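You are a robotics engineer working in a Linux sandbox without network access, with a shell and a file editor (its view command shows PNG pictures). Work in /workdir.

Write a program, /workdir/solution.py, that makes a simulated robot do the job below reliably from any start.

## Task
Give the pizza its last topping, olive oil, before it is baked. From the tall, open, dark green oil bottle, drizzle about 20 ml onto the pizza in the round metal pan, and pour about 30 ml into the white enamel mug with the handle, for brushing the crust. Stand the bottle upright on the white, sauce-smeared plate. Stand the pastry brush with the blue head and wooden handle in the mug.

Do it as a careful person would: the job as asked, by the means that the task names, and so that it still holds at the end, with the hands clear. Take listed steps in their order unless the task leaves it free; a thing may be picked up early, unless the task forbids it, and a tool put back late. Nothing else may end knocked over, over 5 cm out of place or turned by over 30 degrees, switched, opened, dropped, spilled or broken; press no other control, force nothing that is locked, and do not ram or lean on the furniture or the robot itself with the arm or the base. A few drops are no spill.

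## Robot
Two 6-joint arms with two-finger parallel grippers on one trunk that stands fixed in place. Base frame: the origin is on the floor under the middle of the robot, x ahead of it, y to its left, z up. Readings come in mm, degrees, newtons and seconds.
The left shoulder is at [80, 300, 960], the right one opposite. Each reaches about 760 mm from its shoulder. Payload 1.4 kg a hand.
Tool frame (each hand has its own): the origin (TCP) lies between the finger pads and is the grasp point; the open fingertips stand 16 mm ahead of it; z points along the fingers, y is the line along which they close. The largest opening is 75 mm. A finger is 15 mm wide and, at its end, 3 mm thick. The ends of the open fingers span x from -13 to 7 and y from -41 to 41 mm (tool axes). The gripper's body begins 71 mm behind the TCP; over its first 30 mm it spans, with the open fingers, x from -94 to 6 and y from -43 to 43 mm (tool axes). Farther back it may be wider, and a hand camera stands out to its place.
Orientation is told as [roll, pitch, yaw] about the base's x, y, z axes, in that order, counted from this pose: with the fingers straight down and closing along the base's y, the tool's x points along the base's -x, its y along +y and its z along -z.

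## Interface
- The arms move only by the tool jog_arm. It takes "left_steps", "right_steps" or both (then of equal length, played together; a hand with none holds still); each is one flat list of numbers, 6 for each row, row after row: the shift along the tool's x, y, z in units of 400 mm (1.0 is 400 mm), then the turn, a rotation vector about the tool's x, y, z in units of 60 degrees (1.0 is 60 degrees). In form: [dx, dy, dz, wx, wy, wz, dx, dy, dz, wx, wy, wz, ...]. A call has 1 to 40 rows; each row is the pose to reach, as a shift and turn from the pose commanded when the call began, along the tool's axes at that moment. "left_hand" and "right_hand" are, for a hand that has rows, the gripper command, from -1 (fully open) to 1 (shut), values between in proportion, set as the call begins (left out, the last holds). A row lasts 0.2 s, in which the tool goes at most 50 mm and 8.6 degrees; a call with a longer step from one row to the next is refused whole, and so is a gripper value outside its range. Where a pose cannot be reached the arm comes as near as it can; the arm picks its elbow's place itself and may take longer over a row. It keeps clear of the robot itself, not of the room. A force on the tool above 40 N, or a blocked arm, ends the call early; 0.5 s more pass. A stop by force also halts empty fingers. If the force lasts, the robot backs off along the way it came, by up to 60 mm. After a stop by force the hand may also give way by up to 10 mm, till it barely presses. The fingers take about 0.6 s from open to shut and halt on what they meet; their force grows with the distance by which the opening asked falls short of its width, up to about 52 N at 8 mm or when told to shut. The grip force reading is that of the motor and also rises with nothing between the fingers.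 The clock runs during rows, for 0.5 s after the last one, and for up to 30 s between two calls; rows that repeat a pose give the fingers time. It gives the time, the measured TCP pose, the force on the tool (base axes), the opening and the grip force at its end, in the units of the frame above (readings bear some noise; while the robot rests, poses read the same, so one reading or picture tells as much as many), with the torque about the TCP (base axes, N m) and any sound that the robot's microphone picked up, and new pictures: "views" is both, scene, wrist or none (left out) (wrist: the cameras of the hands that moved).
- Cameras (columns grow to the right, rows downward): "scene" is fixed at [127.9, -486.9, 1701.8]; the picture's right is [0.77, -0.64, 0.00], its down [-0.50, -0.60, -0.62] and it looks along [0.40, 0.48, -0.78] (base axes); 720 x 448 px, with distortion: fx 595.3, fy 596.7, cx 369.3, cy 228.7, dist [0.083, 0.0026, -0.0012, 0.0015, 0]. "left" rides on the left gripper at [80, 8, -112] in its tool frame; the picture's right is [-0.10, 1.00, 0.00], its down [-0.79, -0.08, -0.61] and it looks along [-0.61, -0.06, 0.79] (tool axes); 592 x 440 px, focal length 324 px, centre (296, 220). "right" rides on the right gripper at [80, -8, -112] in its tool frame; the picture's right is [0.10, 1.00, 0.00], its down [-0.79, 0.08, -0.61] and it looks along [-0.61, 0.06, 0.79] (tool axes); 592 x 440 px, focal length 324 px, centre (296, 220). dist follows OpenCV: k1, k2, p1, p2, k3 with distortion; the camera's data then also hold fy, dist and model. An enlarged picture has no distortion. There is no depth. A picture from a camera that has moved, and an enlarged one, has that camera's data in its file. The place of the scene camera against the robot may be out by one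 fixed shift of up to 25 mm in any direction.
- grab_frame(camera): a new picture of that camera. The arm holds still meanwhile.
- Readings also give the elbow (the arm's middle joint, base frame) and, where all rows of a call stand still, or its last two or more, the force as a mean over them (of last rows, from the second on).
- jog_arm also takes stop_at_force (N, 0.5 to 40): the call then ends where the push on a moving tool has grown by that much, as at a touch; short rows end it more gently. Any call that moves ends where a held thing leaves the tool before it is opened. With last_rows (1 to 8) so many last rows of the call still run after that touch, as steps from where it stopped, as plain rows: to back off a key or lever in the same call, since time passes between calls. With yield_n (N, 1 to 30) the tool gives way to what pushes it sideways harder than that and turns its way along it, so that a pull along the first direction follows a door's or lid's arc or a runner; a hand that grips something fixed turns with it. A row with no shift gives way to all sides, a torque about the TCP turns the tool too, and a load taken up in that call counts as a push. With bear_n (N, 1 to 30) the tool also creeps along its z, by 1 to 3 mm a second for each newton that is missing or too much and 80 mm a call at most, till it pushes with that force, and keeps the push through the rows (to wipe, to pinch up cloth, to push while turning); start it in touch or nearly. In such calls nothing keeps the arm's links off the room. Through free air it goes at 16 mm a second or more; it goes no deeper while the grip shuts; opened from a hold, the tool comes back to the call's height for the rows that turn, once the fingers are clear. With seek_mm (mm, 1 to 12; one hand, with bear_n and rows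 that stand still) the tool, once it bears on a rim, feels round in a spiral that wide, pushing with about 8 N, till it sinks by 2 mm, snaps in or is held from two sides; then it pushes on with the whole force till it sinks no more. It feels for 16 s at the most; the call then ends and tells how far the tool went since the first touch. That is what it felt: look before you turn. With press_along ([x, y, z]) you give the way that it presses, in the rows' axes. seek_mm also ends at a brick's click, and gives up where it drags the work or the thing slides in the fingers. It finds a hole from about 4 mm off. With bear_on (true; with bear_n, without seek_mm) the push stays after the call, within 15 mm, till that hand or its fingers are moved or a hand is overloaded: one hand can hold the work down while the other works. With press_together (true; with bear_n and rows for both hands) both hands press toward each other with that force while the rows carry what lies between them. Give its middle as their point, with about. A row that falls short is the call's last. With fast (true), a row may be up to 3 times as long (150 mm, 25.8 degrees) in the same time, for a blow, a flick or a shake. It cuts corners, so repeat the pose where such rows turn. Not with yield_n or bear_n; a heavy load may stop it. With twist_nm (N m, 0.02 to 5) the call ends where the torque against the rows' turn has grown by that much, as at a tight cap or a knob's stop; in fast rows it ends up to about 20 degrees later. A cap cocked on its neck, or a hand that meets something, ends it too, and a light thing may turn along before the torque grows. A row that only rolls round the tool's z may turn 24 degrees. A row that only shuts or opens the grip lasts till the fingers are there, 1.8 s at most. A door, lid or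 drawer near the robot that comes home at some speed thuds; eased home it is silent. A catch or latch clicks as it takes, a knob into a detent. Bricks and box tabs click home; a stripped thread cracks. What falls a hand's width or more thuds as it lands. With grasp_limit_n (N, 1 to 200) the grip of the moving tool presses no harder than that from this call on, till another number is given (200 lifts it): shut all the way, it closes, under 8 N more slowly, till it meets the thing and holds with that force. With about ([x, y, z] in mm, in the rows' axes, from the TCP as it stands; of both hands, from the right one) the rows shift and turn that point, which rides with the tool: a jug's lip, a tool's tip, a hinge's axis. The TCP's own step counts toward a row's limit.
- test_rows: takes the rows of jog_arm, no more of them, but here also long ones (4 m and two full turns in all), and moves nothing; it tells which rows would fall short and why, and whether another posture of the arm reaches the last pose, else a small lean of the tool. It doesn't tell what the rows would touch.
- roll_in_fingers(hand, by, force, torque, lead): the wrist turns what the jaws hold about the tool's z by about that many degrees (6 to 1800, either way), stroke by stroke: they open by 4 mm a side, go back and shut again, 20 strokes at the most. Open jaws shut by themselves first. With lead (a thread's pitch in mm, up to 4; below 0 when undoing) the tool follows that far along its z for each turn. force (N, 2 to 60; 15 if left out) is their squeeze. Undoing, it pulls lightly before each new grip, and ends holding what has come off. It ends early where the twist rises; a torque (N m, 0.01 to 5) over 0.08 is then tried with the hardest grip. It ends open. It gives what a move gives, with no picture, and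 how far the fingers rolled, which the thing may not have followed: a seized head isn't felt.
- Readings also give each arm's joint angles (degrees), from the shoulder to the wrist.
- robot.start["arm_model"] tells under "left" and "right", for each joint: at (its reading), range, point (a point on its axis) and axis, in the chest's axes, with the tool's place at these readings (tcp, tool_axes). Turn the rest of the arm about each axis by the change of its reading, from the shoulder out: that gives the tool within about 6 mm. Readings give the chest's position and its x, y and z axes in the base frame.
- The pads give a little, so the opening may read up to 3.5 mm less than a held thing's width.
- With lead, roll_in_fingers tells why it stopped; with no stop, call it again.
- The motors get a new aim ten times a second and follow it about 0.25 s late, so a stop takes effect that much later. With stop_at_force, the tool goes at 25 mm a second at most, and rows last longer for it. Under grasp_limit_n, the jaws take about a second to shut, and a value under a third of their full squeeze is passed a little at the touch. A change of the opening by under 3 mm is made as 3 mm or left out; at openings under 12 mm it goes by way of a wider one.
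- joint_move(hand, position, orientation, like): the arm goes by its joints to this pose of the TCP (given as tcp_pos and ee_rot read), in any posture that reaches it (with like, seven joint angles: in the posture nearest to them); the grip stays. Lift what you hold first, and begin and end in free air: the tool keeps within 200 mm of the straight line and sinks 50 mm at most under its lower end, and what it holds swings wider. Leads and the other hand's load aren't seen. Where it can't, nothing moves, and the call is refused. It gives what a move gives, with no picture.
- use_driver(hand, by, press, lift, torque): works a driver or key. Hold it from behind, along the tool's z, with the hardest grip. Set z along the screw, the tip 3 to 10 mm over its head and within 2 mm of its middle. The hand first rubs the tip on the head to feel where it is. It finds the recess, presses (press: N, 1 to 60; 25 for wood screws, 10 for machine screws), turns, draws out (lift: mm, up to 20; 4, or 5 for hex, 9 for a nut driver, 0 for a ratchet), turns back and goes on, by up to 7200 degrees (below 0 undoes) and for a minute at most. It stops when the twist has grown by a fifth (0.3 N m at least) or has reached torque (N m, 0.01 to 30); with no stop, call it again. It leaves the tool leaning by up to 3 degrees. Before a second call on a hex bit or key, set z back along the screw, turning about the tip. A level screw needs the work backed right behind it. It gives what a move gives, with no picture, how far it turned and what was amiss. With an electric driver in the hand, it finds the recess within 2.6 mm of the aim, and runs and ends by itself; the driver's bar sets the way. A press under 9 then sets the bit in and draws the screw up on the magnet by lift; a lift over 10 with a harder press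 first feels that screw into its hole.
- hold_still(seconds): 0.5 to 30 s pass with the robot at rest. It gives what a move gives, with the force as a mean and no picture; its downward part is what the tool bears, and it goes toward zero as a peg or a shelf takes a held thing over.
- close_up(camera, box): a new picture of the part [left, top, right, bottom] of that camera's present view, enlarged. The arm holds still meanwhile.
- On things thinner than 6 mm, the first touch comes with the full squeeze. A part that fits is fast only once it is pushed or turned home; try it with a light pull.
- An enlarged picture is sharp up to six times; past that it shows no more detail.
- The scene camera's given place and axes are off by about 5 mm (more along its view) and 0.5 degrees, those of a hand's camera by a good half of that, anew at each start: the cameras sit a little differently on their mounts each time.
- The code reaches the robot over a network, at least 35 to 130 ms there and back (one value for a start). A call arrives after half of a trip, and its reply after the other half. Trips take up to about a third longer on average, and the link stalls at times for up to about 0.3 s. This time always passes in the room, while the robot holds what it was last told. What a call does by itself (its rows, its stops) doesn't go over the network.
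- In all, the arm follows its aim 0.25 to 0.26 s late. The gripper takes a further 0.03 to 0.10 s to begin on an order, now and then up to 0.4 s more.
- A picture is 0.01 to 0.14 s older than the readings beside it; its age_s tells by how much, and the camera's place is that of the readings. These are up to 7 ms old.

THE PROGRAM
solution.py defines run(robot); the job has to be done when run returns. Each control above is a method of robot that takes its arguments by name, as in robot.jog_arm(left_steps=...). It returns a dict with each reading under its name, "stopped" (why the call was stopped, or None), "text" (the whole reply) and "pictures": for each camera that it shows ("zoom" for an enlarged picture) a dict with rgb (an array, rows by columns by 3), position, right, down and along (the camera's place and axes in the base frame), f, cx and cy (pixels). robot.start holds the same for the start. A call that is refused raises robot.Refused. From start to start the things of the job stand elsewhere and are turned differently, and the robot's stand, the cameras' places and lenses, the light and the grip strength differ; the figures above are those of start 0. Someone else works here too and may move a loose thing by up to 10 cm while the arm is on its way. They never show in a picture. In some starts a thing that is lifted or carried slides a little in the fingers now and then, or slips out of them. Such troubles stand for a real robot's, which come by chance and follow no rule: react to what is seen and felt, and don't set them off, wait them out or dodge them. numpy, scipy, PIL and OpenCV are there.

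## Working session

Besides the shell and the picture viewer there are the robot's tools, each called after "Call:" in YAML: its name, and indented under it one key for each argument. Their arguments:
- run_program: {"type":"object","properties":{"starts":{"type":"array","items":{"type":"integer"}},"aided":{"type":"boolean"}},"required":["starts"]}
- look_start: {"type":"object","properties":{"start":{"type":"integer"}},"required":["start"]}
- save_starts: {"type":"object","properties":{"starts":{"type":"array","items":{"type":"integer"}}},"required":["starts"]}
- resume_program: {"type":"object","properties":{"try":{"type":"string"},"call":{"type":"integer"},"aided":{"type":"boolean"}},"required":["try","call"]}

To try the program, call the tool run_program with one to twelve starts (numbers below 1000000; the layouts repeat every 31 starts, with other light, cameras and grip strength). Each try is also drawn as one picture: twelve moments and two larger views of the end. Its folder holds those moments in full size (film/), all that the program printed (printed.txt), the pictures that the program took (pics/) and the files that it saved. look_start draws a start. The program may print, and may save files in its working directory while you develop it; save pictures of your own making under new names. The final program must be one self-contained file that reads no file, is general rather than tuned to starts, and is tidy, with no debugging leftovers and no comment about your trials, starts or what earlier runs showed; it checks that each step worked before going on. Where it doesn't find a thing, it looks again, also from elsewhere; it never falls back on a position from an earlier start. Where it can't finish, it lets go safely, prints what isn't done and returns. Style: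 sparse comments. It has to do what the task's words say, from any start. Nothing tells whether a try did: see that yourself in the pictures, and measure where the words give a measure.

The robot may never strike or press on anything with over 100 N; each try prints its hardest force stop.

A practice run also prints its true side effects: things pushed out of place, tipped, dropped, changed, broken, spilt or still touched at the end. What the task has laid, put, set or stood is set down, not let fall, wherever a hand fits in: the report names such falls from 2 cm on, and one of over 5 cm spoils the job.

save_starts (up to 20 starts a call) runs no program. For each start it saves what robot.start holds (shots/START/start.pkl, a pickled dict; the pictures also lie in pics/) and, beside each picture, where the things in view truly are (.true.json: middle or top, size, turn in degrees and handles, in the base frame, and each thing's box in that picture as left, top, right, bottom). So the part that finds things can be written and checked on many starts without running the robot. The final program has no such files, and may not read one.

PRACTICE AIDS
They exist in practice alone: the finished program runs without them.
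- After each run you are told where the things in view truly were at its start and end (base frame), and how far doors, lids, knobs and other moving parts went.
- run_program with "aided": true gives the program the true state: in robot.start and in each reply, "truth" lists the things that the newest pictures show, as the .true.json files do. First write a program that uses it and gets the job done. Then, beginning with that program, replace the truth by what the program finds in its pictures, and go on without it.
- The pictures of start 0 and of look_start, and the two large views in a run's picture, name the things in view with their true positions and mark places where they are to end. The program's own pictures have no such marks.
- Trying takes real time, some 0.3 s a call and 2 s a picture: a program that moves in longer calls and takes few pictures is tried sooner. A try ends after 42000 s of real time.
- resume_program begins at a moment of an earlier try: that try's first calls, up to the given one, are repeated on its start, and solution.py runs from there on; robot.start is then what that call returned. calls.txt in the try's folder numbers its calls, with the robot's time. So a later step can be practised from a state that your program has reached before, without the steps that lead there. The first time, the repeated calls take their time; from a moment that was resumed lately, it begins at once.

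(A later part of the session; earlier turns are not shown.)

```bash
cd /workdir; cat src/calib.py src/plan.py src/moves.py
```

```text
def features(view):
    """Rays and descriptors, taken from the picture and from its top-down rectification."""
    sift = cv2.SIFT_create(2000, contrastThreshold=0.012, enable_precise_upscale=True)
    grey = cv2.cvtColor(view.rgb, cv2.COLOR_RGB2GRAY)
    plain = np.array([[1, 0, -view.centre[0]], [0, 1, -view.centre[1]], [0, 0, view.f]])
    flat = view.T[:3, :3].T @ [[1, 0, -520], [0, -1, 520], [0, 0, -280]]
    rays, codes = [], []
    for to_ray, size in ((plain, grey.shape), (flat, (1040, 1040))):
        ray = np.dstack([*np.mgrid[:size[0], :size[1]][::-1], np.ones(size)]) @ to_ray.T
        uv = (ray[..., :2] / np.maximum(ray[..., 2:], 1.0) * view.f + view.centre).astype(np.float32)
        free = cv2.erode(cv2.remap(view.free, uv, None, cv2.INTER_NEAREST), np.ones((7, 7))) * (ray[..., 2] > 1.0)
        x, y, w, h = cv2.boundingRect(free.astype(np.uint8))
        if min(w, h) < 50:
            continue
        image = cv2.remap(grey, uv[y:y + h, x:x + w], None, cv2.INTER_CUBIC, borderMode=cv2.BORDER_REPLICATE)
        points, found = sift.detectAndCompute(image, free[y:y + h, x:x + w].astype(np.uint8))
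        if len(points) >= 20:
            rays.append(unit(np.array([[p.pt[0] + x, p.pt[1] + y, 1.0] for p in points]) @ to_ray.T))
            codes.append(np.sqrt(found / found.sum(1, keepdims=True)))
    return list(zip(rays, codes))


def epipolar(Ti, Tj, A, B):
    """Angular miss of matched rays and its derivative by the turn and shift of both cameras."""
    a, b, base = A @ Ti[:3, :3].T, B @ Tj[:3, :3].T, Tj[:3, 3] - Ti[:3, 3]
    u, v = np.cross(b, base), np.cross(base, a)
    size = np.sqrt((u * u + v * v).sum(1))[:, None]
    normal = np.cross(a, b) / size
    miss = normal @ base
    normal -= np.outer(miss, base) / (base @ base)
    return miss, np.c_[np.cross(a, u) / size, -normal, np.cross(b, v) / size, normal]


def matches(views):
    found, pairs = [features(view) for view in views], []
    for i, j in itertools.combinations(range(len(views)), 2):
        rays = [np.zeros((0, 6))]
        for (A, a), (B, b) in zip(found[i], found[j]):
            alike = a @ b.T
            rows, best, back = np.arange(len(a)), alike.argmax(1), alike.argmax(0)
            first = alike[rows, best]
            alike[rows, best] = -1.0
            rays.append(np.c_[A, B[best]][(1.0 - first < 0.64 * (1.0 - alike.max(1))) & (back[best] == rows)])
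        A, B = np.hsplit(np.unique(np.vstack(rays), axis=0), 2)
        near = abs(epipolar(views[i].T, views[j].T, A, B)[0]) < 0.14
        A, B = A[near], B[near]
        if len(A) < 15:
            continue
        _, agree = cv2.findEssentialMat(A[:, :2] / A[:, 2:], B[:, :2] / B[:, 2:], np.eye(3), cv2.RANSAC, 0.999, 1 / FOCAL)
        if agree is not None and agree.sum() >= max(14, 0.4 * len(A)):
            pairs.append((i, j, A[agree.ravel() > 0], B[agree.ravel() > 0]))
    return pairs


class Calibration:
    """Fits both arms' errors so that matched rays meet and known rims lie level on one table."""

    def __init__(self, arms, views):
        self.arms, self.views = arms, views
        each = np.r_[np.repeat([0.5, 3.0, 0.3, 2.5], 3), 10.0, 4.0, 3.0]
        # Unknowns: each view's own small error, three rims' shifts, both arms' errors, the table's height.
        self.prior = np.r_[np.tile(np.repeat([math.radians(0.15), 1.0], 3), len(views)), [50.0, 50.0, 0.7] * 3, each, each, 50.0]
        self.x, self.count = np.zeros(len(self.prior)), 6 * len(views) + 9
        self.pairs = matches(views)

    def place_views(self):
        """Sets the views' poses; gives the derivative of poses and rims by the unknowns."""
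        spread = np.eye(self.count, len(self.x))
        spread[self.count - 7::3, -1] = 1.0
        for i, view in enumerate(self.views):
            first, own = self.count + 15 * self.arms.index(view.arm), self.x[6 * i:6 * i + 6]
            view.arm.error = self.x[first:first + 15].copy()
            T = view.arm.camera(view.q, view.told, view.arm.error)
            for k, step in enumerate(np.eye(15) * 0.01):
                U = view.arm.camera(view.q, view.told, view.arm.error + step)
                D = U[:3, :3] @ T[:3, :3].T
                spread[6 * i:6 * i + 6, first + k] = np.r_[(D - D.T)[[2, 0, 1], [1, 2, 0]] / 2, U[:3, 3] - T[:3, 3]] / 0.01
            view.T = pose(turned(np.degrees(own[:3])) @ T[:3, :3], T[:3, 3] + own[3:])
        return spread

    def fit(self, scales, feet=None):
        """Gives the median miss of the matched rays in pixels."""
        for scale in scales:
            spread, terms = self.place_views(), []
            for i, j, A, B in self.pairs:
                miss, J = epipolar(self.views[i].T, self.views[j].T, A, B)
                terms.append((miss * FOCAL, J * FOCAL, min(scale, 0.6) if feet else scale, np.r_[6 * i:6 * i + 6, 6 * j:6 * j + 6]))
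            typical = float(np.median(abs(np.concatenate([term[0] for term in terms]))))
            for k, name in enumerate(feet or ()):
                own = np.arange(3) + self.count - 9 + 3 * k
                foot = feet[name] + spread[own] @ self.x
                for i, view in enumerate(self.views):
                    miss, J = rim_misses(name, view, foot, rim_points(name, view, foot, 3.0 + 2.0 * scale))
                    terms.append((miss, J, scale, np.r_[6 * i:6 * i + 6, own]))
            H, g = np.zeros((self.count, self.count)), np.zeros(self.count)
            for miss, J, width, own in terms:
                weighted = J.T / (width**2 + miss**2)
                H[np.ix_(own, own)] += weighted @ J
                g[own] += weighted @ miss
            self.x -= np.linalg.solve(spread.T @ H @ spread + np.diag(self.prior**-2.0), spread.T @ g + self.x / self.prior**2)
        self.place_views()
        return typical

    def level(self):
        """The median height at which well-spread rays meet."""
        heights = []
        for i, j, A, B in self.pairs:
            Ti, Tj = self.views[i].T, self.views[j].T
            a, b, base = A @ Ti[:3, :3].T, B @ Tj[:3, :3].T, Tj[:3, 3] - Ti[:3, 3]
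            ab = (a * b).sum(1)
            z = Ti[2, 3] + a[:, 2] * (a @ base - ab * (b @ base)) / (1.0 - ab**2 + 1e-9)
            heights += list(z[(ab < 0.985) & (z > 500.0)])
        return float(np.median(heights))


def calibrate(arms, views, middle, half):
    """Sets the arms' errors and the views' poses; gives the table's height."""
    calibration = Calibration(arms, views)
    if len(calibration.pairs) < len(views) // 2:
        raise Failure("the hand cameras show too little")
    calibration.fit((30, 15, 8, 4, 2, 1, 1, 0.6, 0.6, 0.6))
    start = np.array([*middle, calibration.level() - 8.0])
    fits = {name: fit_rim(name, views, rim_candidates(name, views, start, half, 1)[0][0], 20.0) for name in RIMS}
    feet = {name: foot for name, (foot, share) in fits.items() if share > 0.3}
    if not feet:
        return start[2]
    table = np.median([foot[2] for foot in feet.values()])
    calibration.fit((3, 2, 2, 1, 1, 1, 0.7, 0.7, 0.7, 0.7), {name: np.r_[foot[:2], table] for name, foot in feet.items()})
    return table + calibration.x[-1]


REST = np.array([-35.0, 0.0, 85.0, 75.0, 90.0, 0.0])
SURVEY = np.array([[-50, 5, 75, 80, 75, -75], [-30, -10, 90, 80, 70, -70], [-5, 25, 55, 80, 50, -60],
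                   [15, 25, 55, 80, 50, -90], [40, -20, 95, 75, 100, -10], [50, -10, 90, 75, 115, 50],
                   [45, -15, 95, 80, 110, 65], [10, -15, 95, 80, 115, 65], REST], float)
SURVEY_AGAIN = np.vstack([(SURVEY[:-2] + SURVEY[1:-1]) / 2.0, REST])
STAND, STAND_HALF = np.array([30.0, 0.0, 600.0]), np.array([135.0, 445.0, 285.0])


def gaps(spheres, others):
    return np.linalg.norm(spheres[:, None, :3] - others[:, :3], axis=2) - spheres[:, 3:] - others[:, 3]


class Space:
    """What an arm keeps clear of: a floor, upright posts (x, y, radius, top) and spheres."""

    def __init__(self, arm, floor, posts=(), spheres=(), gap=None):
        """With a gap, the fingers are that far open and may reach down through the floor."""
        self.arm, self.floor, self.gap = arm, floor, gap
        self.posts, self.others = np.reshape(posts, (-1, 4)), np.reshape(spheres, (-1, 4))

    def room(self, q):
        s = self.arm.spheres(q, self.gap)
        p, r = s[:, :3], s[:, 3]
        stand = np.linalg.norm(np.maximum(abs(p[:-3] - STAND) - STAND_HALF, 0.0), axis=1) - r[:-3]
        room = min((p[:, 2] - r)[6 if self.gap else 0:].min() - self.floor, stand.min(), (np.hypot(p[:, 0] + 50.0, p[:, 1]) - r).min() - 40.0,
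                   gaps(s[:-10], s[-4:]).min() + 10.0)
        if len(self.posts):
            aside = np.linalg.norm(p[:, None, :2] - self.posts[:, :2], axis=2) - self.posts[:, 2]
            room = min(room, (np.hypot(np.maximum(aside, 0.0), np.maximum(p[:, 2:] - self.posts[:, 3], 0.0)) - r[:, None]).min())
        return min(room, gaps(s, self.others).min() - 10.0) if len(self.others) else room

    def route(self, start, goal, margin=25.0, allowed=lambda q: True):
        """Joint waypoints from start to goal, found by two growing trees, or None."""
        ends = [(q, self.room(q) - 3.0) for q in (start, goal)]

        def fine(q):
            need = min(margin, *(room + 0.5 * abs(q - end).max() for end, room in ends))
            return self.room(q) > need and allowed(q)

        clear = lambda a, b: all(fine(q) for q in between(a, b, 3.0))
        if clear(start, goal):
            return [goal]
        random, trees = np.random.default_rng(0), ([[start]], [[goal]])
        low, high = (LIMITS + self.arm.error[:6, None] + [3.0, -3.0]).T
        for n in range(1500):
            target = start + (goal - start) * random.uniform() + random.normal(0.0, 12.0 + 0.04 * n, 6)
            target, reached = np.clip(target, low, high), []
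            for tree in trees:
                branch = min(tree, key=lambda nodes: abs(nodes[-1] - target).max())
                steps = between(branch[-1], target, 3.0)
                free = list(itertools.takewhile(fine, steps))
                if len(free) == len(steps):
                    reached.append(branch + [target])
                if len(free) > 2:
                    tree.append(branch + [free[-1]])
            if len(reached) == 2:
                nodes, path = reached[0] + reached[1][-2::-1], []
                while len(nodes) > 1:
                    far = next((k for k in range(len(nodes) - 1, 1, -1) if clear(nodes[0], nodes[k])), 1)
                    nodes = nodes[far:]
                    path.append(nodes[0])
                return path
        return None


def rise(arm, height):
    """Go straight up, leaning the fingers forward only where the wrist needs it."""
    T, path = arm.tool(), []
    across, lean = rz(SIDE[arm.hand] * arm.aim[0])[:, 1], 0.0
    for z in np.arange(T[2, 3] + 15.0, height + 15.0, 15.0):
        for lean in np.arange(lean, 60.0, 2.0):
            q, room = arm.solve(pose(turned(-lean * across) @ T[:3, :3], [*T[:2, 3], z]))
            if room > 0.0:
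                path.append(q)
                break
    if path:
        arm.follow(path)


GRIP_HEIGHT, NECK_HEIGHT, CARRY = 135.0, 255.0, 20.0
BOTTLE_BALLS = np.array([[0, 0, z, 39] for z in (36, 75, 115, 155, 190)] + [[0, 0, 238, 16], [0, 0, 274, 16]], float)
BRUSH_BALLS = np.array([[u, 0, 0, 18 if u > 40 else 12] for u in range(-92, 100, 22)], float)
BRUSH_GAP = 44.0
# Where the lip goes: how far short of the vessel's middle, and the half-axes of its sweep across and along the arm.
SWEEPS = {"pan": ((0.0, (70.0, 55.0)), (20.0, (70.0, 45.0)), (40.0, (70.0, 35.0)), (60.0, (65.0, 25.0)), (80.0, (55.0, 15.0))),
          "mug": ((0.0, (0.0, 0.0)),)}


@contextlib.contextmanager
def holding(arm, inside, shape, weight, centre=0.0):
    """Plan as if the arm held a thing whose pose in the tool's frame is inside."""
    before = arm.weight, arm.centre, arm.held
    arm.hold(inside, shape, weight, centre)
    try:
        yield
    finally:
        arm.weight, arm.centre, arm.held = before


def ease(space, poses, enough=-99.0):
    """How comfortably the arm passes these tool poses: 1 is ample, under 0 is impossible."""
    least, before = 9.0, None
    for T in poses:
        q, room = space.arm.solve(T)
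        least = min(least, room / 12.0)
        if least > max(0.0, enough):
            least = min(least, (space.room(q) - 2.0) / 25.0, (84.0 - abs(q[4] - 90.0)) / 15.0)
        if least <= max(0.0, enough) or (before is not None and abs(q - before).max() > 60.0):
            return -1.0
        before = q
    return least


def choose(options):
    """The best of (cost, rate, result), where rate(enough) gives the ease; as (worth, result) or None."""
    best = None
    for cost, rate, result in sorted(options, key=lambda option: option[0]):
        enough = best[0] + cost if best else 0.0
        if enough >= 1.0:
            break
        value = min(1.0, rate(enough))
        if value > max(0.0, enough):
            best = (value - cost, result)
    return best


def worth(choice):
    return choice[0] if choice else -1.0


def steps_at(T, steps):
    return [T @ step for step in steps]


def side_grip(pitch):
    return pose(ry(pitch) @ FLANGE, [0.0, 0.0, GRIP_HEIGHT])


def way_in(stand, grip, back):
    """Tool poses from above and behind a bottle to its grip; stand's x is the way of approach."""
    return [stand @ shifted(by) @ grip for by in ([-back, 0, 70.0], [-62.0, 0, 5.0], [-30.0, 0, 0], [0, 0, 0])]


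def grasp_options(space, B, grip):
    for quarter, back in itertools.product(range(4), (100.0, 66.0)):
        face = standing([0, 0, 0, 90.0 * quarter])
        steps = way_in(face, grip, back)
        yield (100.0 - back) / 150.0, functools.partial(ease, space, steps_at(B, steps)), (steps, face)


def landing_options(space, spot, inside):
    """Ways to stand the held bottle near the spot and to draw the hand back."""
    outward = unit((spot - shoulder_of(space.arm.hand)) * [1, 1, 0])
    ahead = math.degrees(math.atan2(outward[1], outward[0]))
    for short, turn, back in itertools.product(np.arange(0.0, 29.0, 4.0), range(-70, 71, 10), (100.0, 66.0)):
        stand = standing([*(spot - short * outward), ahead + turn])
        out = way_in(stand, inv(inside), back)
        down = [stand @ shifted([-0.4 * rise, 0.0, rise]) @ inv(inside) for rise in (90.0, 40.0)]
        down += [shifted(12.0 * UP) @ out[-1], out[-1]]

        def rate(enough, down=down, out=out):
            with holding(space.arm, inside, np.zeros((0, 4)), 0.0):
                value = ease(space, out, enough)
            return min(value, ease(space, down[:2], enough), space.arm.solve(down[-1])[1] / 12.0) if value > 0 else value

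        yield short / 40.0 + abs(turn) / 400.0 + (100.0 - back) / 200.0, rate, (down, out)


class Tipping:
    """Poses of a bottle that tips toward heading, with its lip over the spot at the tilt where oil starts."""

    def __init__(self, hand, spot, sweep, heading, spin, onset):
        self.hand, self.spot, self.sweep, self.heading, self.spin, self.onset = hand, spot, sweep, heading, spin, onset

    def turn(self, tilt):
        return rz(self.heading) @ ry(tilt) @ rz(self.spin)

    def at(self, tilt, phase=0.0):
        """The phase takes the lip round an ellipse, turning about the shoulder so that the wrist's joints rest."""
        pivot = self.spot + 12.0 * UP - self.turn(self.onset) @ UP * (TALL - GRIP_HEIGHT)
        raised = 105.0 * max(0.0, 1.0 - (tilt / (self.onset - 6.0)) ** 2)
        out = (self.spot - shoulder_of(self.hand)) * [1, 1, 0]
        swing = rz(math.degrees(self.sweep[0] * math.sin(phase) / np.linalg.norm(out)))
        B = pose(self.turn(tilt), pivot + raised * UP - self.turn(tilt) @ UP * GRIP_HEIGHT - self.sweep[1] * math.cos(phase) * unit(out))
        return pose(swing, shoulder_of(self.hand) - swing @ shoulder_of(self.hand)) @ B


def tipping_options(space, name, foot, inside, onset):
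    """Ways to pour onto the pizza or into the mug."""
    hand = space.arm.hand
    out = unit((foot - shoulder_of(hand)) * [1, 1, 0])
    ahead = math.degrees(math.atan2(out[1], out[0]))
    for (short, sweep), height, side, turn, skew in itertools.product(
            SWEEPS[name], (125.0, 140.0, 160.0), (-90.0, 90.0), range(-60, 61, 12), (0.0, -15.0, 15.0, -30.0, 30.0)):
        tip = Tipping(hand, foot - short * out + height * UP, sweep, ahead + turn - side, side + skew, onset)
        stages = [(onset + 7.0, math.pi), (onset + 7.0, 0.5 * math.pi), (onset + 7.0, -0.5 * math.pi)] if any(sweep) else []
        stages += [(onset + 7.0, 0.0), (onset - 6.0, 0.0)] + [(part * onset, 0.0) for part in (0.75, 0.5, 0.25, 0.0)]
        rate = lambda enough, tip=tip, stages=stages: ease(space, (tip.at(*stage) @ inv(inside) for stage in stages), enough)
        yield short / 200.0 + (height - 125.0) / 70.0 + abs(skew) / 200.0 + abs(turn) / 1000.0, rate, tip


def neck_grips():
    for heading, pitch in itertools.product(range(0, 360, 15), (70.0, 55.0, 40.0, 25.0, 10.0)):
        grip = pose(rz(heading) @ ry(pitch) @ FLANGE, NECK_HEIGHT * UP)
        yield (70.0 - pitch) / 400.0, [grip @ shifted(-back * UP) for back in (100.0, 60.0, 0.0)]


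def brush_grips(places, leans, rolls):
    """Steps, in the brush's frame, to grips on its handle that have the fingertips at the table."""
    for along, lean, roll, flip in itertools.product(places, leans, rolls, (0.0, 180.0)):
        R = rx(roll) @ ry(lean) @ rz(flip) @ DOWN
        tips = np.array([[-9.0, 0.0, 16.0], [4.0, 0.0, 16.0]]) @ R.T
        grip = pose(R, [along, 0.0, 8.0 * abs(math.sin(math.radians(roll))) - 6.0] - tips[tips[:, 2].argmin()])
        steps = [shifted(0.5 * back * (UP - R[:, 2])) @ grip for back in (100.0, 40.0, 0.0)]
        yield abs(along - places[0]) / 200.0 + abs(lean) / 150.0 + abs(roll) / 50.0, steps


def carry_options(space, start, goal, grips):
    """Ways to take a thing at start, carry it just off the table and leave it at goal."""
    turn = rotvec(start[:3, :3].T @ goal[:3, :3])
    way = [pose(start[:3, :3] @ turned(turn * t), start[:3, 3] * (1 - t) + goal[:3, 3] * t) for t in np.linspace(0, 1, 4)]
    for cost, steps in grips:
        poses = [start @ steps[0], *(shifted(rise * UP) @ T @ steps[-1] for T in way for rise in (0.0, CARRY)), goal @ steps[0]]
        yield cost, functools.partial(ease, space, poses), steps


def mug_way(mug, heading, lean):
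    """Brush poses on the way into the mug, the last one leaning on its rim."""
    R, out = rz(heading) @ ry(90.0 - lean), rz(heading)[:, 0]
    last = 76.0 * math.tan(math.radians(lean)) - 32.0
    return [pose(R, mug + side * out + rise * UP - 103.0 * R[:, 0]) for side, rise in ((0.0, 135.0), (0.3 * last, 80.0), (last, 8.0))]


def mug_options(space, mug, inside):
    for heading, lean in itertools.product(range(0, 360, 10), (24.0, 30.0, 36.0)):
        poses = [K @ inv(inside) for K in mug_way(mug, heading, lean)]
        poses.append(shifted(25.0 * UP) @ poses[-1] @ shifted([0.0, 0.0, -60.0]))
        yield (lean - 24.0) / 40.0, functools.partial(ease, space, poses), (poses, lean)


def viewpoints(space, target, rise, far, headings=None, hidden=(), seed=0):
    """Joint angles from which the camera sees the target past the hidden spheres, best first.

    rise, far and headings, each as (wished, tolerance), tell where the camera lies from the target."""
    arm, random, count = space.arm, np.random.default_rng(seed), 6000
    spans = [random.normal(0.0, 1.3, count).clip(-3.0, 3.0) for _ in range(3)]
    up, reach = np.radians(rise[0] + rise[1] * spans[0]), far[0] + far[1] * spans[1]
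    round_ = np.radians(random.choice(headings[0], count) + headings[1] * spans[2] if headings else random.uniform(0.0, 360.0, count))
    ways = np.c_[np.cos(up) * np.cos(round_), np.cos(up) * np.sin(round_), np.sin(up)]
    pixels = np.c_[random.uniform(-110.0, 110.0, count), random.uniform(85.0, 115.0, count) - HEIGHT / 2, np.full(count, FOCAL)]
    hidden = np.reshape(hidden, (-1, 4))
    along = np.clip(ways @ (hidden[:, :3] - target).T, 0.0, reach[:, None])
    clear = np.linalg.norm(target + along[..., None] * ways[:, None] - hidden[:, :3], axis=2) > hidden[:, 3]
    frame = lambda ahead, top: np.array([ahead, unit(np.cross(top, ahead)), np.cross(ahead, unit(np.cross(top, ahead)))]).T
    for k in np.argsort(spans[0] ** 2 + spans[1] ** 2 + spans[2] ** 2 * bool(headings) + (pixels[:, 0] / 150.0) ** 2):
        if not clear[k].all():
            continue
        seen = frame(arm.mount[:3, :3] @ unit(pixels[k]), np.array([-1.0, 0.0, 0.0]))
        for roll in (0.0, -30.0, 30.0, -60.0, 60.0, -90.0, 90.0):
            R = frame(-ways[k], UP) @ rx(roll) @ seen.T
            T = pose(R, target + reach[k] * ways[k] - R @ arm.mount[:3, 3])
            if ik(arm.hand, T)[1] > -3.0:
                q, room = arm.solve(T)
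                if room > 3.0 and abs(q[4] - 90.0) < 72.0 and space.room(q) > 28.0:
                    yield q
                    break
```

```bash
cd /workdir; cat src/find.py src/oil.py
```

```text
# Rims: radius, height over the table, and the brightness across them from inside to outside.
RIMS = {"pan": (180.6, 44.0, (-0.5, 1.0, -0.5)), "plate": (99.3, 19.0, (1.0, 0.0, -1.0)),
        "mug": (43.0, 78.0, (0.5, -1.0, 0.5))}


def edge_field(log, free, blur):
    """Edge directions as doubled angles, with a strength that saturates."""
    soft = cv2.GaussianBlur(log, (0, 0), max(0.8, blur / 2.0))
    gx, gy = cv2.Sobel(soft, -1, 1, 0) / 8.0, cv2.Sobel(soft, -1, 0, 1) / 8.0
    xx, yy, xy = (gx * gx).mean(2), (gy * gy).mean(2), (gx * gy).mean(2)
    size = np.sqrt(xx + yy) + 1e-6
    weight = cv2.erode(free, np.ones((5, 5))) / (size * (size + 0.03 / max(1.0, blur / 1.6)))
    return cv2.GaussianBlur(np.dstack([(xx - yy) * weight, 2.0 * xy * weight]), (0, 0), blur)


def grid(middle, half, step):
    across = np.arange(-round(half / step), round(half / step) + 1) * step
    return np.dstack(np.meshgrid(middle[0] + across, middle[1] + across))


def spread(view, image, xy, z):
    """The picture laid onto a level grid, and where it was seen."""
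    uv = view.project(np.dstack([xy, np.full(xy.shape[:2], z)])).astype(np.float32)
    return cv2.remap(image, uv, None, cv2.INTER_LINEAR), cv2.remap(view.free, uv, None, cv2.INTER_LINEAR)


def peaks(score, count, apart):
    score, found = score.copy(), []
    for _ in range(count):
        i, j = np.unravel_index(score.argmax(), score.shape)
        found.append((i, j))
        score[max(0, i - apart):i + apart + 1, max(0, j - apart):j + apart + 1] = -9.0
    return found


def ring(centre, radius, count=90):
    turn = np.arange(count) * 2.0 * math.pi / count
    return centre + radius * np.c_[np.cos(turn), np.sin(turn), np.zeros(count)]


def rim_points(name, view, foot, reach):
    """Where a rim shows within reach (mm) of its expected place: ring indices, pixels, normals, count in view."""
    radius, height, profile = RIMS[name]
    uv = view.project(ring(foot + height * UP, radius))
    along = unit(np.roll(uv, -1, 0) - np.roll(uv, 1, 0))
    normal = np.c_[-along[:, 1], along[:, 0]]
    pixel = view.f / np.linalg.norm(foot + height * UP - view.T[:3, 3])
    side, far = int(4 * max(2.0, 2.6 * pixel)), int(4 * max(2.0, reach * pixel))
    offsets = np.arange(-far - side, far + side + 1) / 4.0
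    grey = cv2.GaussianBlur(view.log.mean(2), (0, 0), max(0.6, side / 16.0))
    across = sample(grey, uv[:, None] + normal[:, None] * offsets[:, None])
    answer = sum(w * across[:, k * side:k * side + 2 * far + 1] for k, w in enumerate(profile))
    best, seen = answer.argmax(1), sample(view.free, uv) > 0.99
    good = seen & (answer.max(1) > 0.07) & (best > 0) & (best < 2 * far)
    return np.flatnonzero(good), (uv + normal * offsets[best + side, None])[good], normal[good], seen.sum()


def rim_misses(name, view, foot, points):
    """Pixel misses, and their derivative by the camera's turn and shift and by the foot point."""
    radius, height, _ = RIMS[name]
    rim, normal = ring(foot + height * UP, radius)[points[0]], points[2]
    uv, away = view.project(rim), rim - view.T[:3, 3]
    pull = np.c_[normal * view.f, -(normal * (uv - view.centre)).sum(1)] @ view.T[:3, :3].T / (away @ view.T[:3, 2:3])
    return ((uv - points[1]) * normal).sum(1), np.c_[np.cross(pull, away), -pull, pull]


def fit_rim(name, views, foot, loose):
    """The fitted foot point and the share of the visible rim that agrees with it."""
    level, share = foot[2], 0.0
    for reach in (8.0, 6.0, 4.0):
        marks = [(view, rim_points(name, view, foot, reach)) for view in views]
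        if sum(len(points[0]) for _, points in marks) < 20:
            return foot, 0.0
        for _ in range(4):
            rows = [np.c_[rim_misses(name, view, foot, points)] * np.linalg.norm(foot - view.T[:3, 3]) / view.f
                    for view, points in marks]
            miss, J = np.vstack(rows)[:, 0], np.vstack(rows)[:, 7:]
            weighted = J.T / (1.0 + (4.0 * miss / reach) ** 2)
            foot = foot - np.linalg.solve(weighted @ J + np.diag([0.01, 0.01, loose**-2]),
                                          weighted @ miss + UP * (foot[2] - level) / loose**2)
        share = (abs(miss) < 1.5).sum() / (sum(points[3] for _, points in marks) + 10.0)
    return foot, share


def rim_candidates(name, views, middle, half, count):
    radius, height, _ = RIMS[name]
    xy = grid(middle, half + radius, 3.0)
    field, seen = 0.0, 0.0
    for view in views:
        log, free = spread(view, view.log, xy, middle[2] + height)
        field, seen = field + edge_field(log, free, 1.2), seen + free
    x, y = grid((0.0, 0.0), radius + 6.0, 3.0).transpose(2, 0, 1)
    r = np.hypot(x, y) + 1e-6
    band = np.exp(-((r - radius) / 3.0) ** 2)
    band /= band.sum()
    blend = lambda image, kernel: cv2.filter2D(np.ascontiguousarray(image), -1, kernel, borderType=cv2.BORDER_CONSTANT)
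    score = blend(field[..., 0], band * (x * x - y * y) / r**2) + blend(field[..., 1], band * 2 * x * y / r**2)
    score /= blend(seen, band) + 0.25 * math.sqrt(len(views))
    score[abs(xy - middle[:2]).max(2) > half] = -9.0
    return [(np.array([*xy[i, j], middle[2]]), score[i, j]) for i, j in peaks(score, count, 6)]


# The bottle's sections: height, outer half-width, squareness. Its labels are on the -y and +y faces.
SECTIONS = np.array([[0, 29, 4.8], [4, 31, 4.8], [192, 31, 4.8], [202, 28.5, 3.6], [215, 20.5, 2.4], [228, 13.6, 2],
                     [288, 13.6, 2]])
TALL, WALL, BOTTOM = 288.0, 3.0, 8.0
LABELS = ((-1.0, 25.5, (89.0, 165.0), (20.0, 165.0)), (1.0, 22.0, (37.0, 144.5), (37.0, 144.5)))


def section(z, inset=0.0, count=72):
    half, power = (np.interp(z, SECTIONS[:, 0], column) for column in SECTIONS.T[1:])
    way = ring(np.zeros(3), 1.0, count)
    return way * (half - inset) / (abs(way) ** power).sum(1, keepdims=True) ** (1.0 / power) + z * UP


def shell(heights, inset):
    """Points, normals and upward tangents of the glass, section by section."""
    points = np.array([section(z, inset) for z in heights])
    up = unit(np.array([section(z + 1.0, inset) - section(z - 1.0, inset) for z in heights]))
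    return points, unit(np.cross(np.roll(points, -1, 1) - np.roll(points, 1, 1), up)), up


SHELLS = shell(np.arange(10.0, 284.0, 7.0), 0.0), shell(np.arange(14.0, 190.0, 10.0), WALL)


def bottle_edges(eye):
    """Points and directions of the edges that show from the eye, all in the bottle's frame."""
    parts = []
    for points, normals, up in SHELLS:
        facing, rows = abs((normals * unit(eye - points)).sum(2)), np.arange(len(points))
        left = np.cross(eye, points)[..., 2] > 0.0
        for side in (left, ~left):
            pick = np.where(side, facing, 9.0).argmin(1)
            parts.append(np.c_[points[rows, pick], up[rows, pick]][facing[rows, pick] < 0.15])
    for z, count in ((1.5, 36), (TALL, 12)):
        loop = section(z, count=count)
        loop = np.c_[loop, unit(np.roll(loop, -1, 0) - np.roll(loop, 1, 0))]
        parts.append(loop[(loop[:, :2] @ eye[:2] > 0.0) | (z == TALL)])
    for side, half, levels, (low, high) in LABELS:
        if side * eye[1] - 31.0 > 0.2 * abs(eye[0]):
            depth = lambda x: side * 31.0 * (1.0 - abs(x / 31.0) ** 4.8) ** (1 / 4.8)
            parts.append([[x, depth(x), z, 1, 0, 0] for z in levels for x in np.linspace(4.0 - half, half - 4.0, 12)])
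            parts.append([[x, depth(x), z, 0, 0, 1] for x in (-half, half) for z in np.linspace(low + 4, high - 4, 14)])
    return np.hsplit(np.vstack(parts), 2)


def edge_votes(view, points, ways, blur):
    """How well the picture's edges follow the given ones (blur in pixels), and which of them are in view."""
    if blur not in view.fields:
        view.fields[blur] = np.dstack([edge_field(view.log, view.free, blur), view.free])
    uv = view.project(points)
    x, y = np.moveaxis(unit(view.project(points + ways) - uv), -1, 0)
    field = sample(view.fields[blur], uv)
    return field[..., 0] * (y * y - x * x) - field[..., 1] * 2.0 * x * y, field[..., 2]


def bottle_score(views, B, blur, shifts=np.zeros((1, 3))):
    """Mean edge agreement of the bottle at pose B, for each shift; blur in mm."""
    votes, seen = 0.0, 40.0
    for view in views:
        points, ways = bottle_edges(apply(inv(B), view.T[:3, 3]))
        pixels = blur * view.f / np.linalg.norm(apply(B, 140.0 * UP) - view.T[:3, 3])
        pixels = 1.5 ** max(0, round(math.log(pixels, 1.5)))
        vote, free = edge_votes(view, apply(B, points) + shifts[:, None], ways @ B[:3, :3].T, pixels)
        votes, seen = votes + vote.sum(1), seen + free.sum(1)
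    return votes / seen


def climb(score, steps, rounds=4):
    """The offsets from zero, found by a shrinking pattern search, at which the score is highest."""
    x, best = np.zeros(len(steps)), score(np.zeros(len(steps)))
    for size in 0.5 ** np.arange(rounds):
        for _ in range(8):
            before = x
            for step in np.diag(steps) * size:
                for trial in (x + step, x - step):
                    value = score(trial)
                    if value > best:
                        x, best = trial, value
                        break
            if x is before:
                break
            value = score(2.0 * x - before)
            if value > best:
                x, best = 2.0 * x - before, value
    return x, best


def standing(x):
    return pose(rz(x[3]), x[:3])


def fit_bottle(views, B, reach=0.0, turns=(0.0,)):
    """The pose and score of a standing bottle near B."""
    views = [view for view in views if sample(view.free, view.project(apply(B, np.outer([20, 80, 140, 200], UP)))).any()]
    if not views:
        return B, 0.0
    shifts = np.c_[grid((0.0, 0.0), reach, 3.0).reshape(-1, 2), np.zeros((2 * round(reach / 3.0) + 1) ** 2)]
    scores = np.array([bottle_score(views, B @ standing([0, 0, 0, turn]), 2.5, shifts) for turn in turns])
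    fits = []
    for k in np.argsort(-scores.max(1))[:3]:
        C = shifted(shifts[scores[k].argmax()]) @ B @ standing([0, 0, 0, turns[k]])
        for blur in (2.5, 1.0):
            held = lambda x: 0.002 * (C[2, 3] + x[2] - B[2, 3]) ** 2
            x, score = climb(lambda x: bottle_score(views, C @ standing(x), blur)[0] - held(x), [blur, blur, 1.0, 2 * blur], 3)
            C = C @ standing(x)
        fits.append((C, score))
    return max(fits, key=lambda fit: fit[1])


def tint(view, table, weights, low, high):
    """A 0..1 map of one colour contrast, counted from the table's own colour."""
    contrast = cv2.GaussianBlur(view.log, (0, 0), 0.7) @ np.float32(weights)
    patch, free = spread(view, contrast, grid((560.0, 60.0), 500.0, 10.0), table)
    bright = spread(view, view.log.min(2), grid((560.0, 60.0), 500.0, 10.0), table)[0][free > 0.99]
    neutral = np.median(patch[free > 0.99][bright >= np.median(bright)]) if len(bright) > 30 else 0.0
    return np.clip((contrast - np.clip(neutral, -0.15, 0.15) - low) / (high - low), 0.0, 1.0).astype(np.float32)


def find_bottle(views, middle, half):
    xy, green, seen = grid(middle, half, 5.0), 0.0, 3.0
    for view in views:
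        image = tint(view, middle[2], (-0.6, 1.0, -0.4), 0.06, 0.16)
        for z in (25.0, 60.0, 100.0, 140.0, 180.0, 210.0):
            value, free = spread(view, image, xy, middle[2] + z)
            green, seen = green + value * free, seen + free
    score = cv2.GaussianBlur(green / seen, (0, 0), 3.0)
    places = [(i, j) for i, j in peaks(score, 3, 8) if score[i, j] > 0.7 * score.max()]
    fits = [fit_bottle(views, shifted([*xy[i, j], middle[2]]), 27.0, np.arange(0.0, 360.0, 12.0)) for i, j in places]
    return max(fits, key=lambda fit: fit[1]) if fits else (shifted(middle), 0.0)


def brush_masks(u, v):
    """Weights for wood and for blue at places along and across the brush; its head is at +u."""
    box = lambda low, high, half: (np.clip(np.minimum(u - low, high - u) / 3.0 + 0.5, 0, 1)
                                   * np.clip((half - abs(v)) / 3.0 + 0.5, 0, 1))
    masks = []
    for low, high, half in ((-102.0, 44.0, 9.0), (44.0, 103.0, 18.0)):
        inner, outer = box(low, high, half), box(low - 10.0, high + 10.0, half + 12.0)
        masks.append(inner / inner.sum() - (outer - inner) / (outer - inner).sum())
    return masks


def find_brush(views, middle, half):
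    z, maps = middle[2] + 6.0, []
    for view in views:
        wood = tint(view, middle[2], (1, 0, -1), 0.15, 0.35) * (1.0 - tint(view, middle[2], (1, -1, 0), 0.45, 0.6))
        maps.append(np.dstack([wood, tint(view, middle[2], (0, -1, 1), 0.18, 0.33)]))

    def mosaic(xy):
        total, seen = 0.0, 0.02
        for view, image in zip(views, maps):
            value, free = spread(view, image, xy, z)
            weight = free[..., None] * (400.0 / np.linalg.norm(np.dstack([xy, np.full(free.shape, z)]) - view.T[:3, 3], axis=2, keepdims=True)) ** 2
            total, seen = total + value * weight, seen + weight
        return (total / seen).astype(np.float32)

    xy, best = grid(middle, half + 110.0, 4.0), (0.0, middle[:2], 0.0)
    image, kernel = mosaic(xy), grid((0.0, 0.0), 120.0, 4.0)
    for yaw in np.arange(0.0, 360.0, 6.0):
        masks = brush_masks(*(kernel @ rz(yaw)[:2, :2]).transpose(2, 0, 1))
        wood, blue = (cv2.filter2D(image[..., k].copy(), -1, masks[k], borderType=cv2.BORDER_CONSTANT) for k in (0, 1))
        score = np.maximum(wood, 0.0) * (0.15 + np.maximum(blue, 0.0)) * (abs(xy - middle[:2]).max(2) <= half)
        if score.max() > best[0]:
            best = (score.max(), xy.reshape(-1, 2)[score.argmax()], yaw)
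    B, xy = standing([*best[1], z, best[2]]), grid(best[1], 135.0, 1.5)
    image = mosaic(xy)

    def agreement(x):
        C = B @ standing([x[0], x[1], 0.0, x[2]])
        masks = brush_masks(*((xy - C[:2, 3]) @ C[:2, :2]).transpose(2, 0, 1))
        return max(0.0, (image[..., 0] * masks[0]).sum()) * (0.15 + max(0.0, (image[..., 1] * masks[1]).sum()))

    x, score = climb(agreement, [3.0, 2.0, 2.0])
    return B @ standing([x[0], x[1], 0.0, x[2]]), score


def clutter_map(views, middle, half):
    """A function that gives 0 for places on the bare table and up to 1 elsewhere."""
    xy, layers = grid(middle, half, 5.0), []
    for view in views:
        log, free = spread(view, cv2.GaussianBlur(view.log, (0, 0), 1.0), xy, middle[2])
        near = np.linalg.norm(xy - view.T[:2, 3], axis=2) < 2.5 * (view.T[2, 3] - middle[2])
        seen = near & (cv2.erode(free, np.ones((3, 3))) > 0.99)
        if seen.sum() > 500:
            odd = log - np.median(log[seen & (log.min(2) >= np.median(log.min(2)[seen]))], axis=0)
            edges = np.linalg.norm(cv2.morphologyEx(log, cv2.MORPH_GRADIENT, np.ones((3, 3))), axis=2)
            layers.append(np.where(seen, np.minimum(1.0, edges + np.ptp(odd, axis=2) + 0.15 * abs(odd.mean(2))), np.nan))
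    bare = 1.0 - np.ma.median(np.ma.masked_invalid(layers), axis=0).filled(1.0).astype(np.float32)
    return lambda points: 1.0 - sample(bare, (points[..., :2] - xy[0, 0]) / 5.0)


CELLS = np.array([[x, y, z] for z in np.arange(BOTTOM + 1.0, TALL, 2.0)
                  for half, power in [[np.interp(z, SECTIONS[:, 0], column) for column in SECTIONS.T[1:]]]
                  for x in np.arange(-29.0, 30.0, 2.0) for y in np.arange(-29.0, 30.0, 2.0)
                  if abs(x) ** power + abs(y) ** power < (half - WALL) ** power])
MOUTH = 10.0


def volume_under(up, height):
    """Millilitres in the bottle below a level plane; up is the vertical in the bottle's frame."""
    return 0.008 * np.clip((height - CELLS @ up) / 2.0 + 0.5, 0.0, 1.0).sum()


def onset_tilt(volume, spin):
    """The tilt at which this much oil reaches the lip."""
    tilts = np.arange(100.0, 45.0, -1.0)
    ups = [(ry(tilt) @ rz(spin))[2] for tilt in tilts]
    return float(np.interp(volume, [volume_under(up, TALL * up[2] - MOUTH * math.hypot(*up[:2])) for up in ups], tilts))


def fit_held(views, B, labels):
    """The pose and score of a held bottle near B, whose y is the fingers' closing line: it slides and turns about that."""
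    moved = lambda x: B @ shifted(GRIP_HEIGHT * UP + x[:3]) @ pose(turned(x[3:]), np.zeros(3)) @ shifted(-GRIP_HEIGHT * UP)
    slides = np.array(list(itertools.product(range(-9, 10, 3), (-3, 0, 3), range(-36, 16, 3))), float)
    starts = []
    for turn in np.arange(-12.0, 13.0, 3.0):
        score = bottle_score(views, moved(np.array([0, 0, 0, 0, turn, 0])) @ labels, 2.0, slides @ B[:3, :3].T)
        score -= 0.001 * np.linalg.norm(slides, axis=1) + 0.002 * abs(turn)
        starts.append((score.max(), np.r_[slides[score.argmax()], 0.0, turn, 0.0]))
    fits = []
    for _, x in sorted(starts, key=lambda start: -start[0])[:2]:
        for blur in (2.0, 0.9, 0.4):
            def agreement(step):
                y = x + step
                return bottle_score(views, moved(y) @ labels, blur)[0] - 0.004 * ((y[[1, 3, 5]] / [3.0, 0.7, 1.2]) ** 2).sum()
            step, score = climb(agreement, blur * np.array([1.0, 1.0, 1.0, 0.3, 0.5, 0.5]), 3)
            x = x + step
        fits.append((moved(x), score))
    return max(fits, key=lambda fit: fit[1])


def level_profile(view, B, levels):
    """How much of the bright line that the oil's edge draws on the near wall shows at each level."""
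    eye, up = apply(inv(B), view.T[:3, 3]), B[2, :3]
    rings = np.array([section(z, WALL, 180) for z in levels])
    rings[..., 2] -= rings[..., :2] @ up[:2] / up[2]
    normals = unit(np.cross(np.roll(rings, -1, 1) - np.roll(rings, 1, 1), UP))
    open_ = (normals * unit((eye - rings) * [1, 1, 0])).sum(2) > 0.3
    glass = rings + unit(eye - rings) * 1.4 * WALL
    for side, half, _, (_, top) in LABELS:
        open_ &= (side * glass[..., 1] < 0.0) | (abs(glass[..., 0]) > half + 1.5) | (glass[..., 2] > top + 3.0)
    pixel = view.f / np.linalg.norm(eye - rings[len(rings) // 2].mean(0))
    grey = cv2.GaussianBlur(view.log[..., 0], (0, 0), max(0.6, 0.2 * pixel))
    below, on, above = (sample(grey, view.project(apply(B, rings + rise * UP))) for rise in (-1.2, 0.0, 1.2))
    open_ &= sample(view.free, view.project(apply(B, rings))) > 0.99
    ridge = np.clip(on - np.maximum(below, above), 0.0, 0.15) / 0.15
    return (ridge * open_).sum(1) / (open_.sum(1) + 5.0)
```

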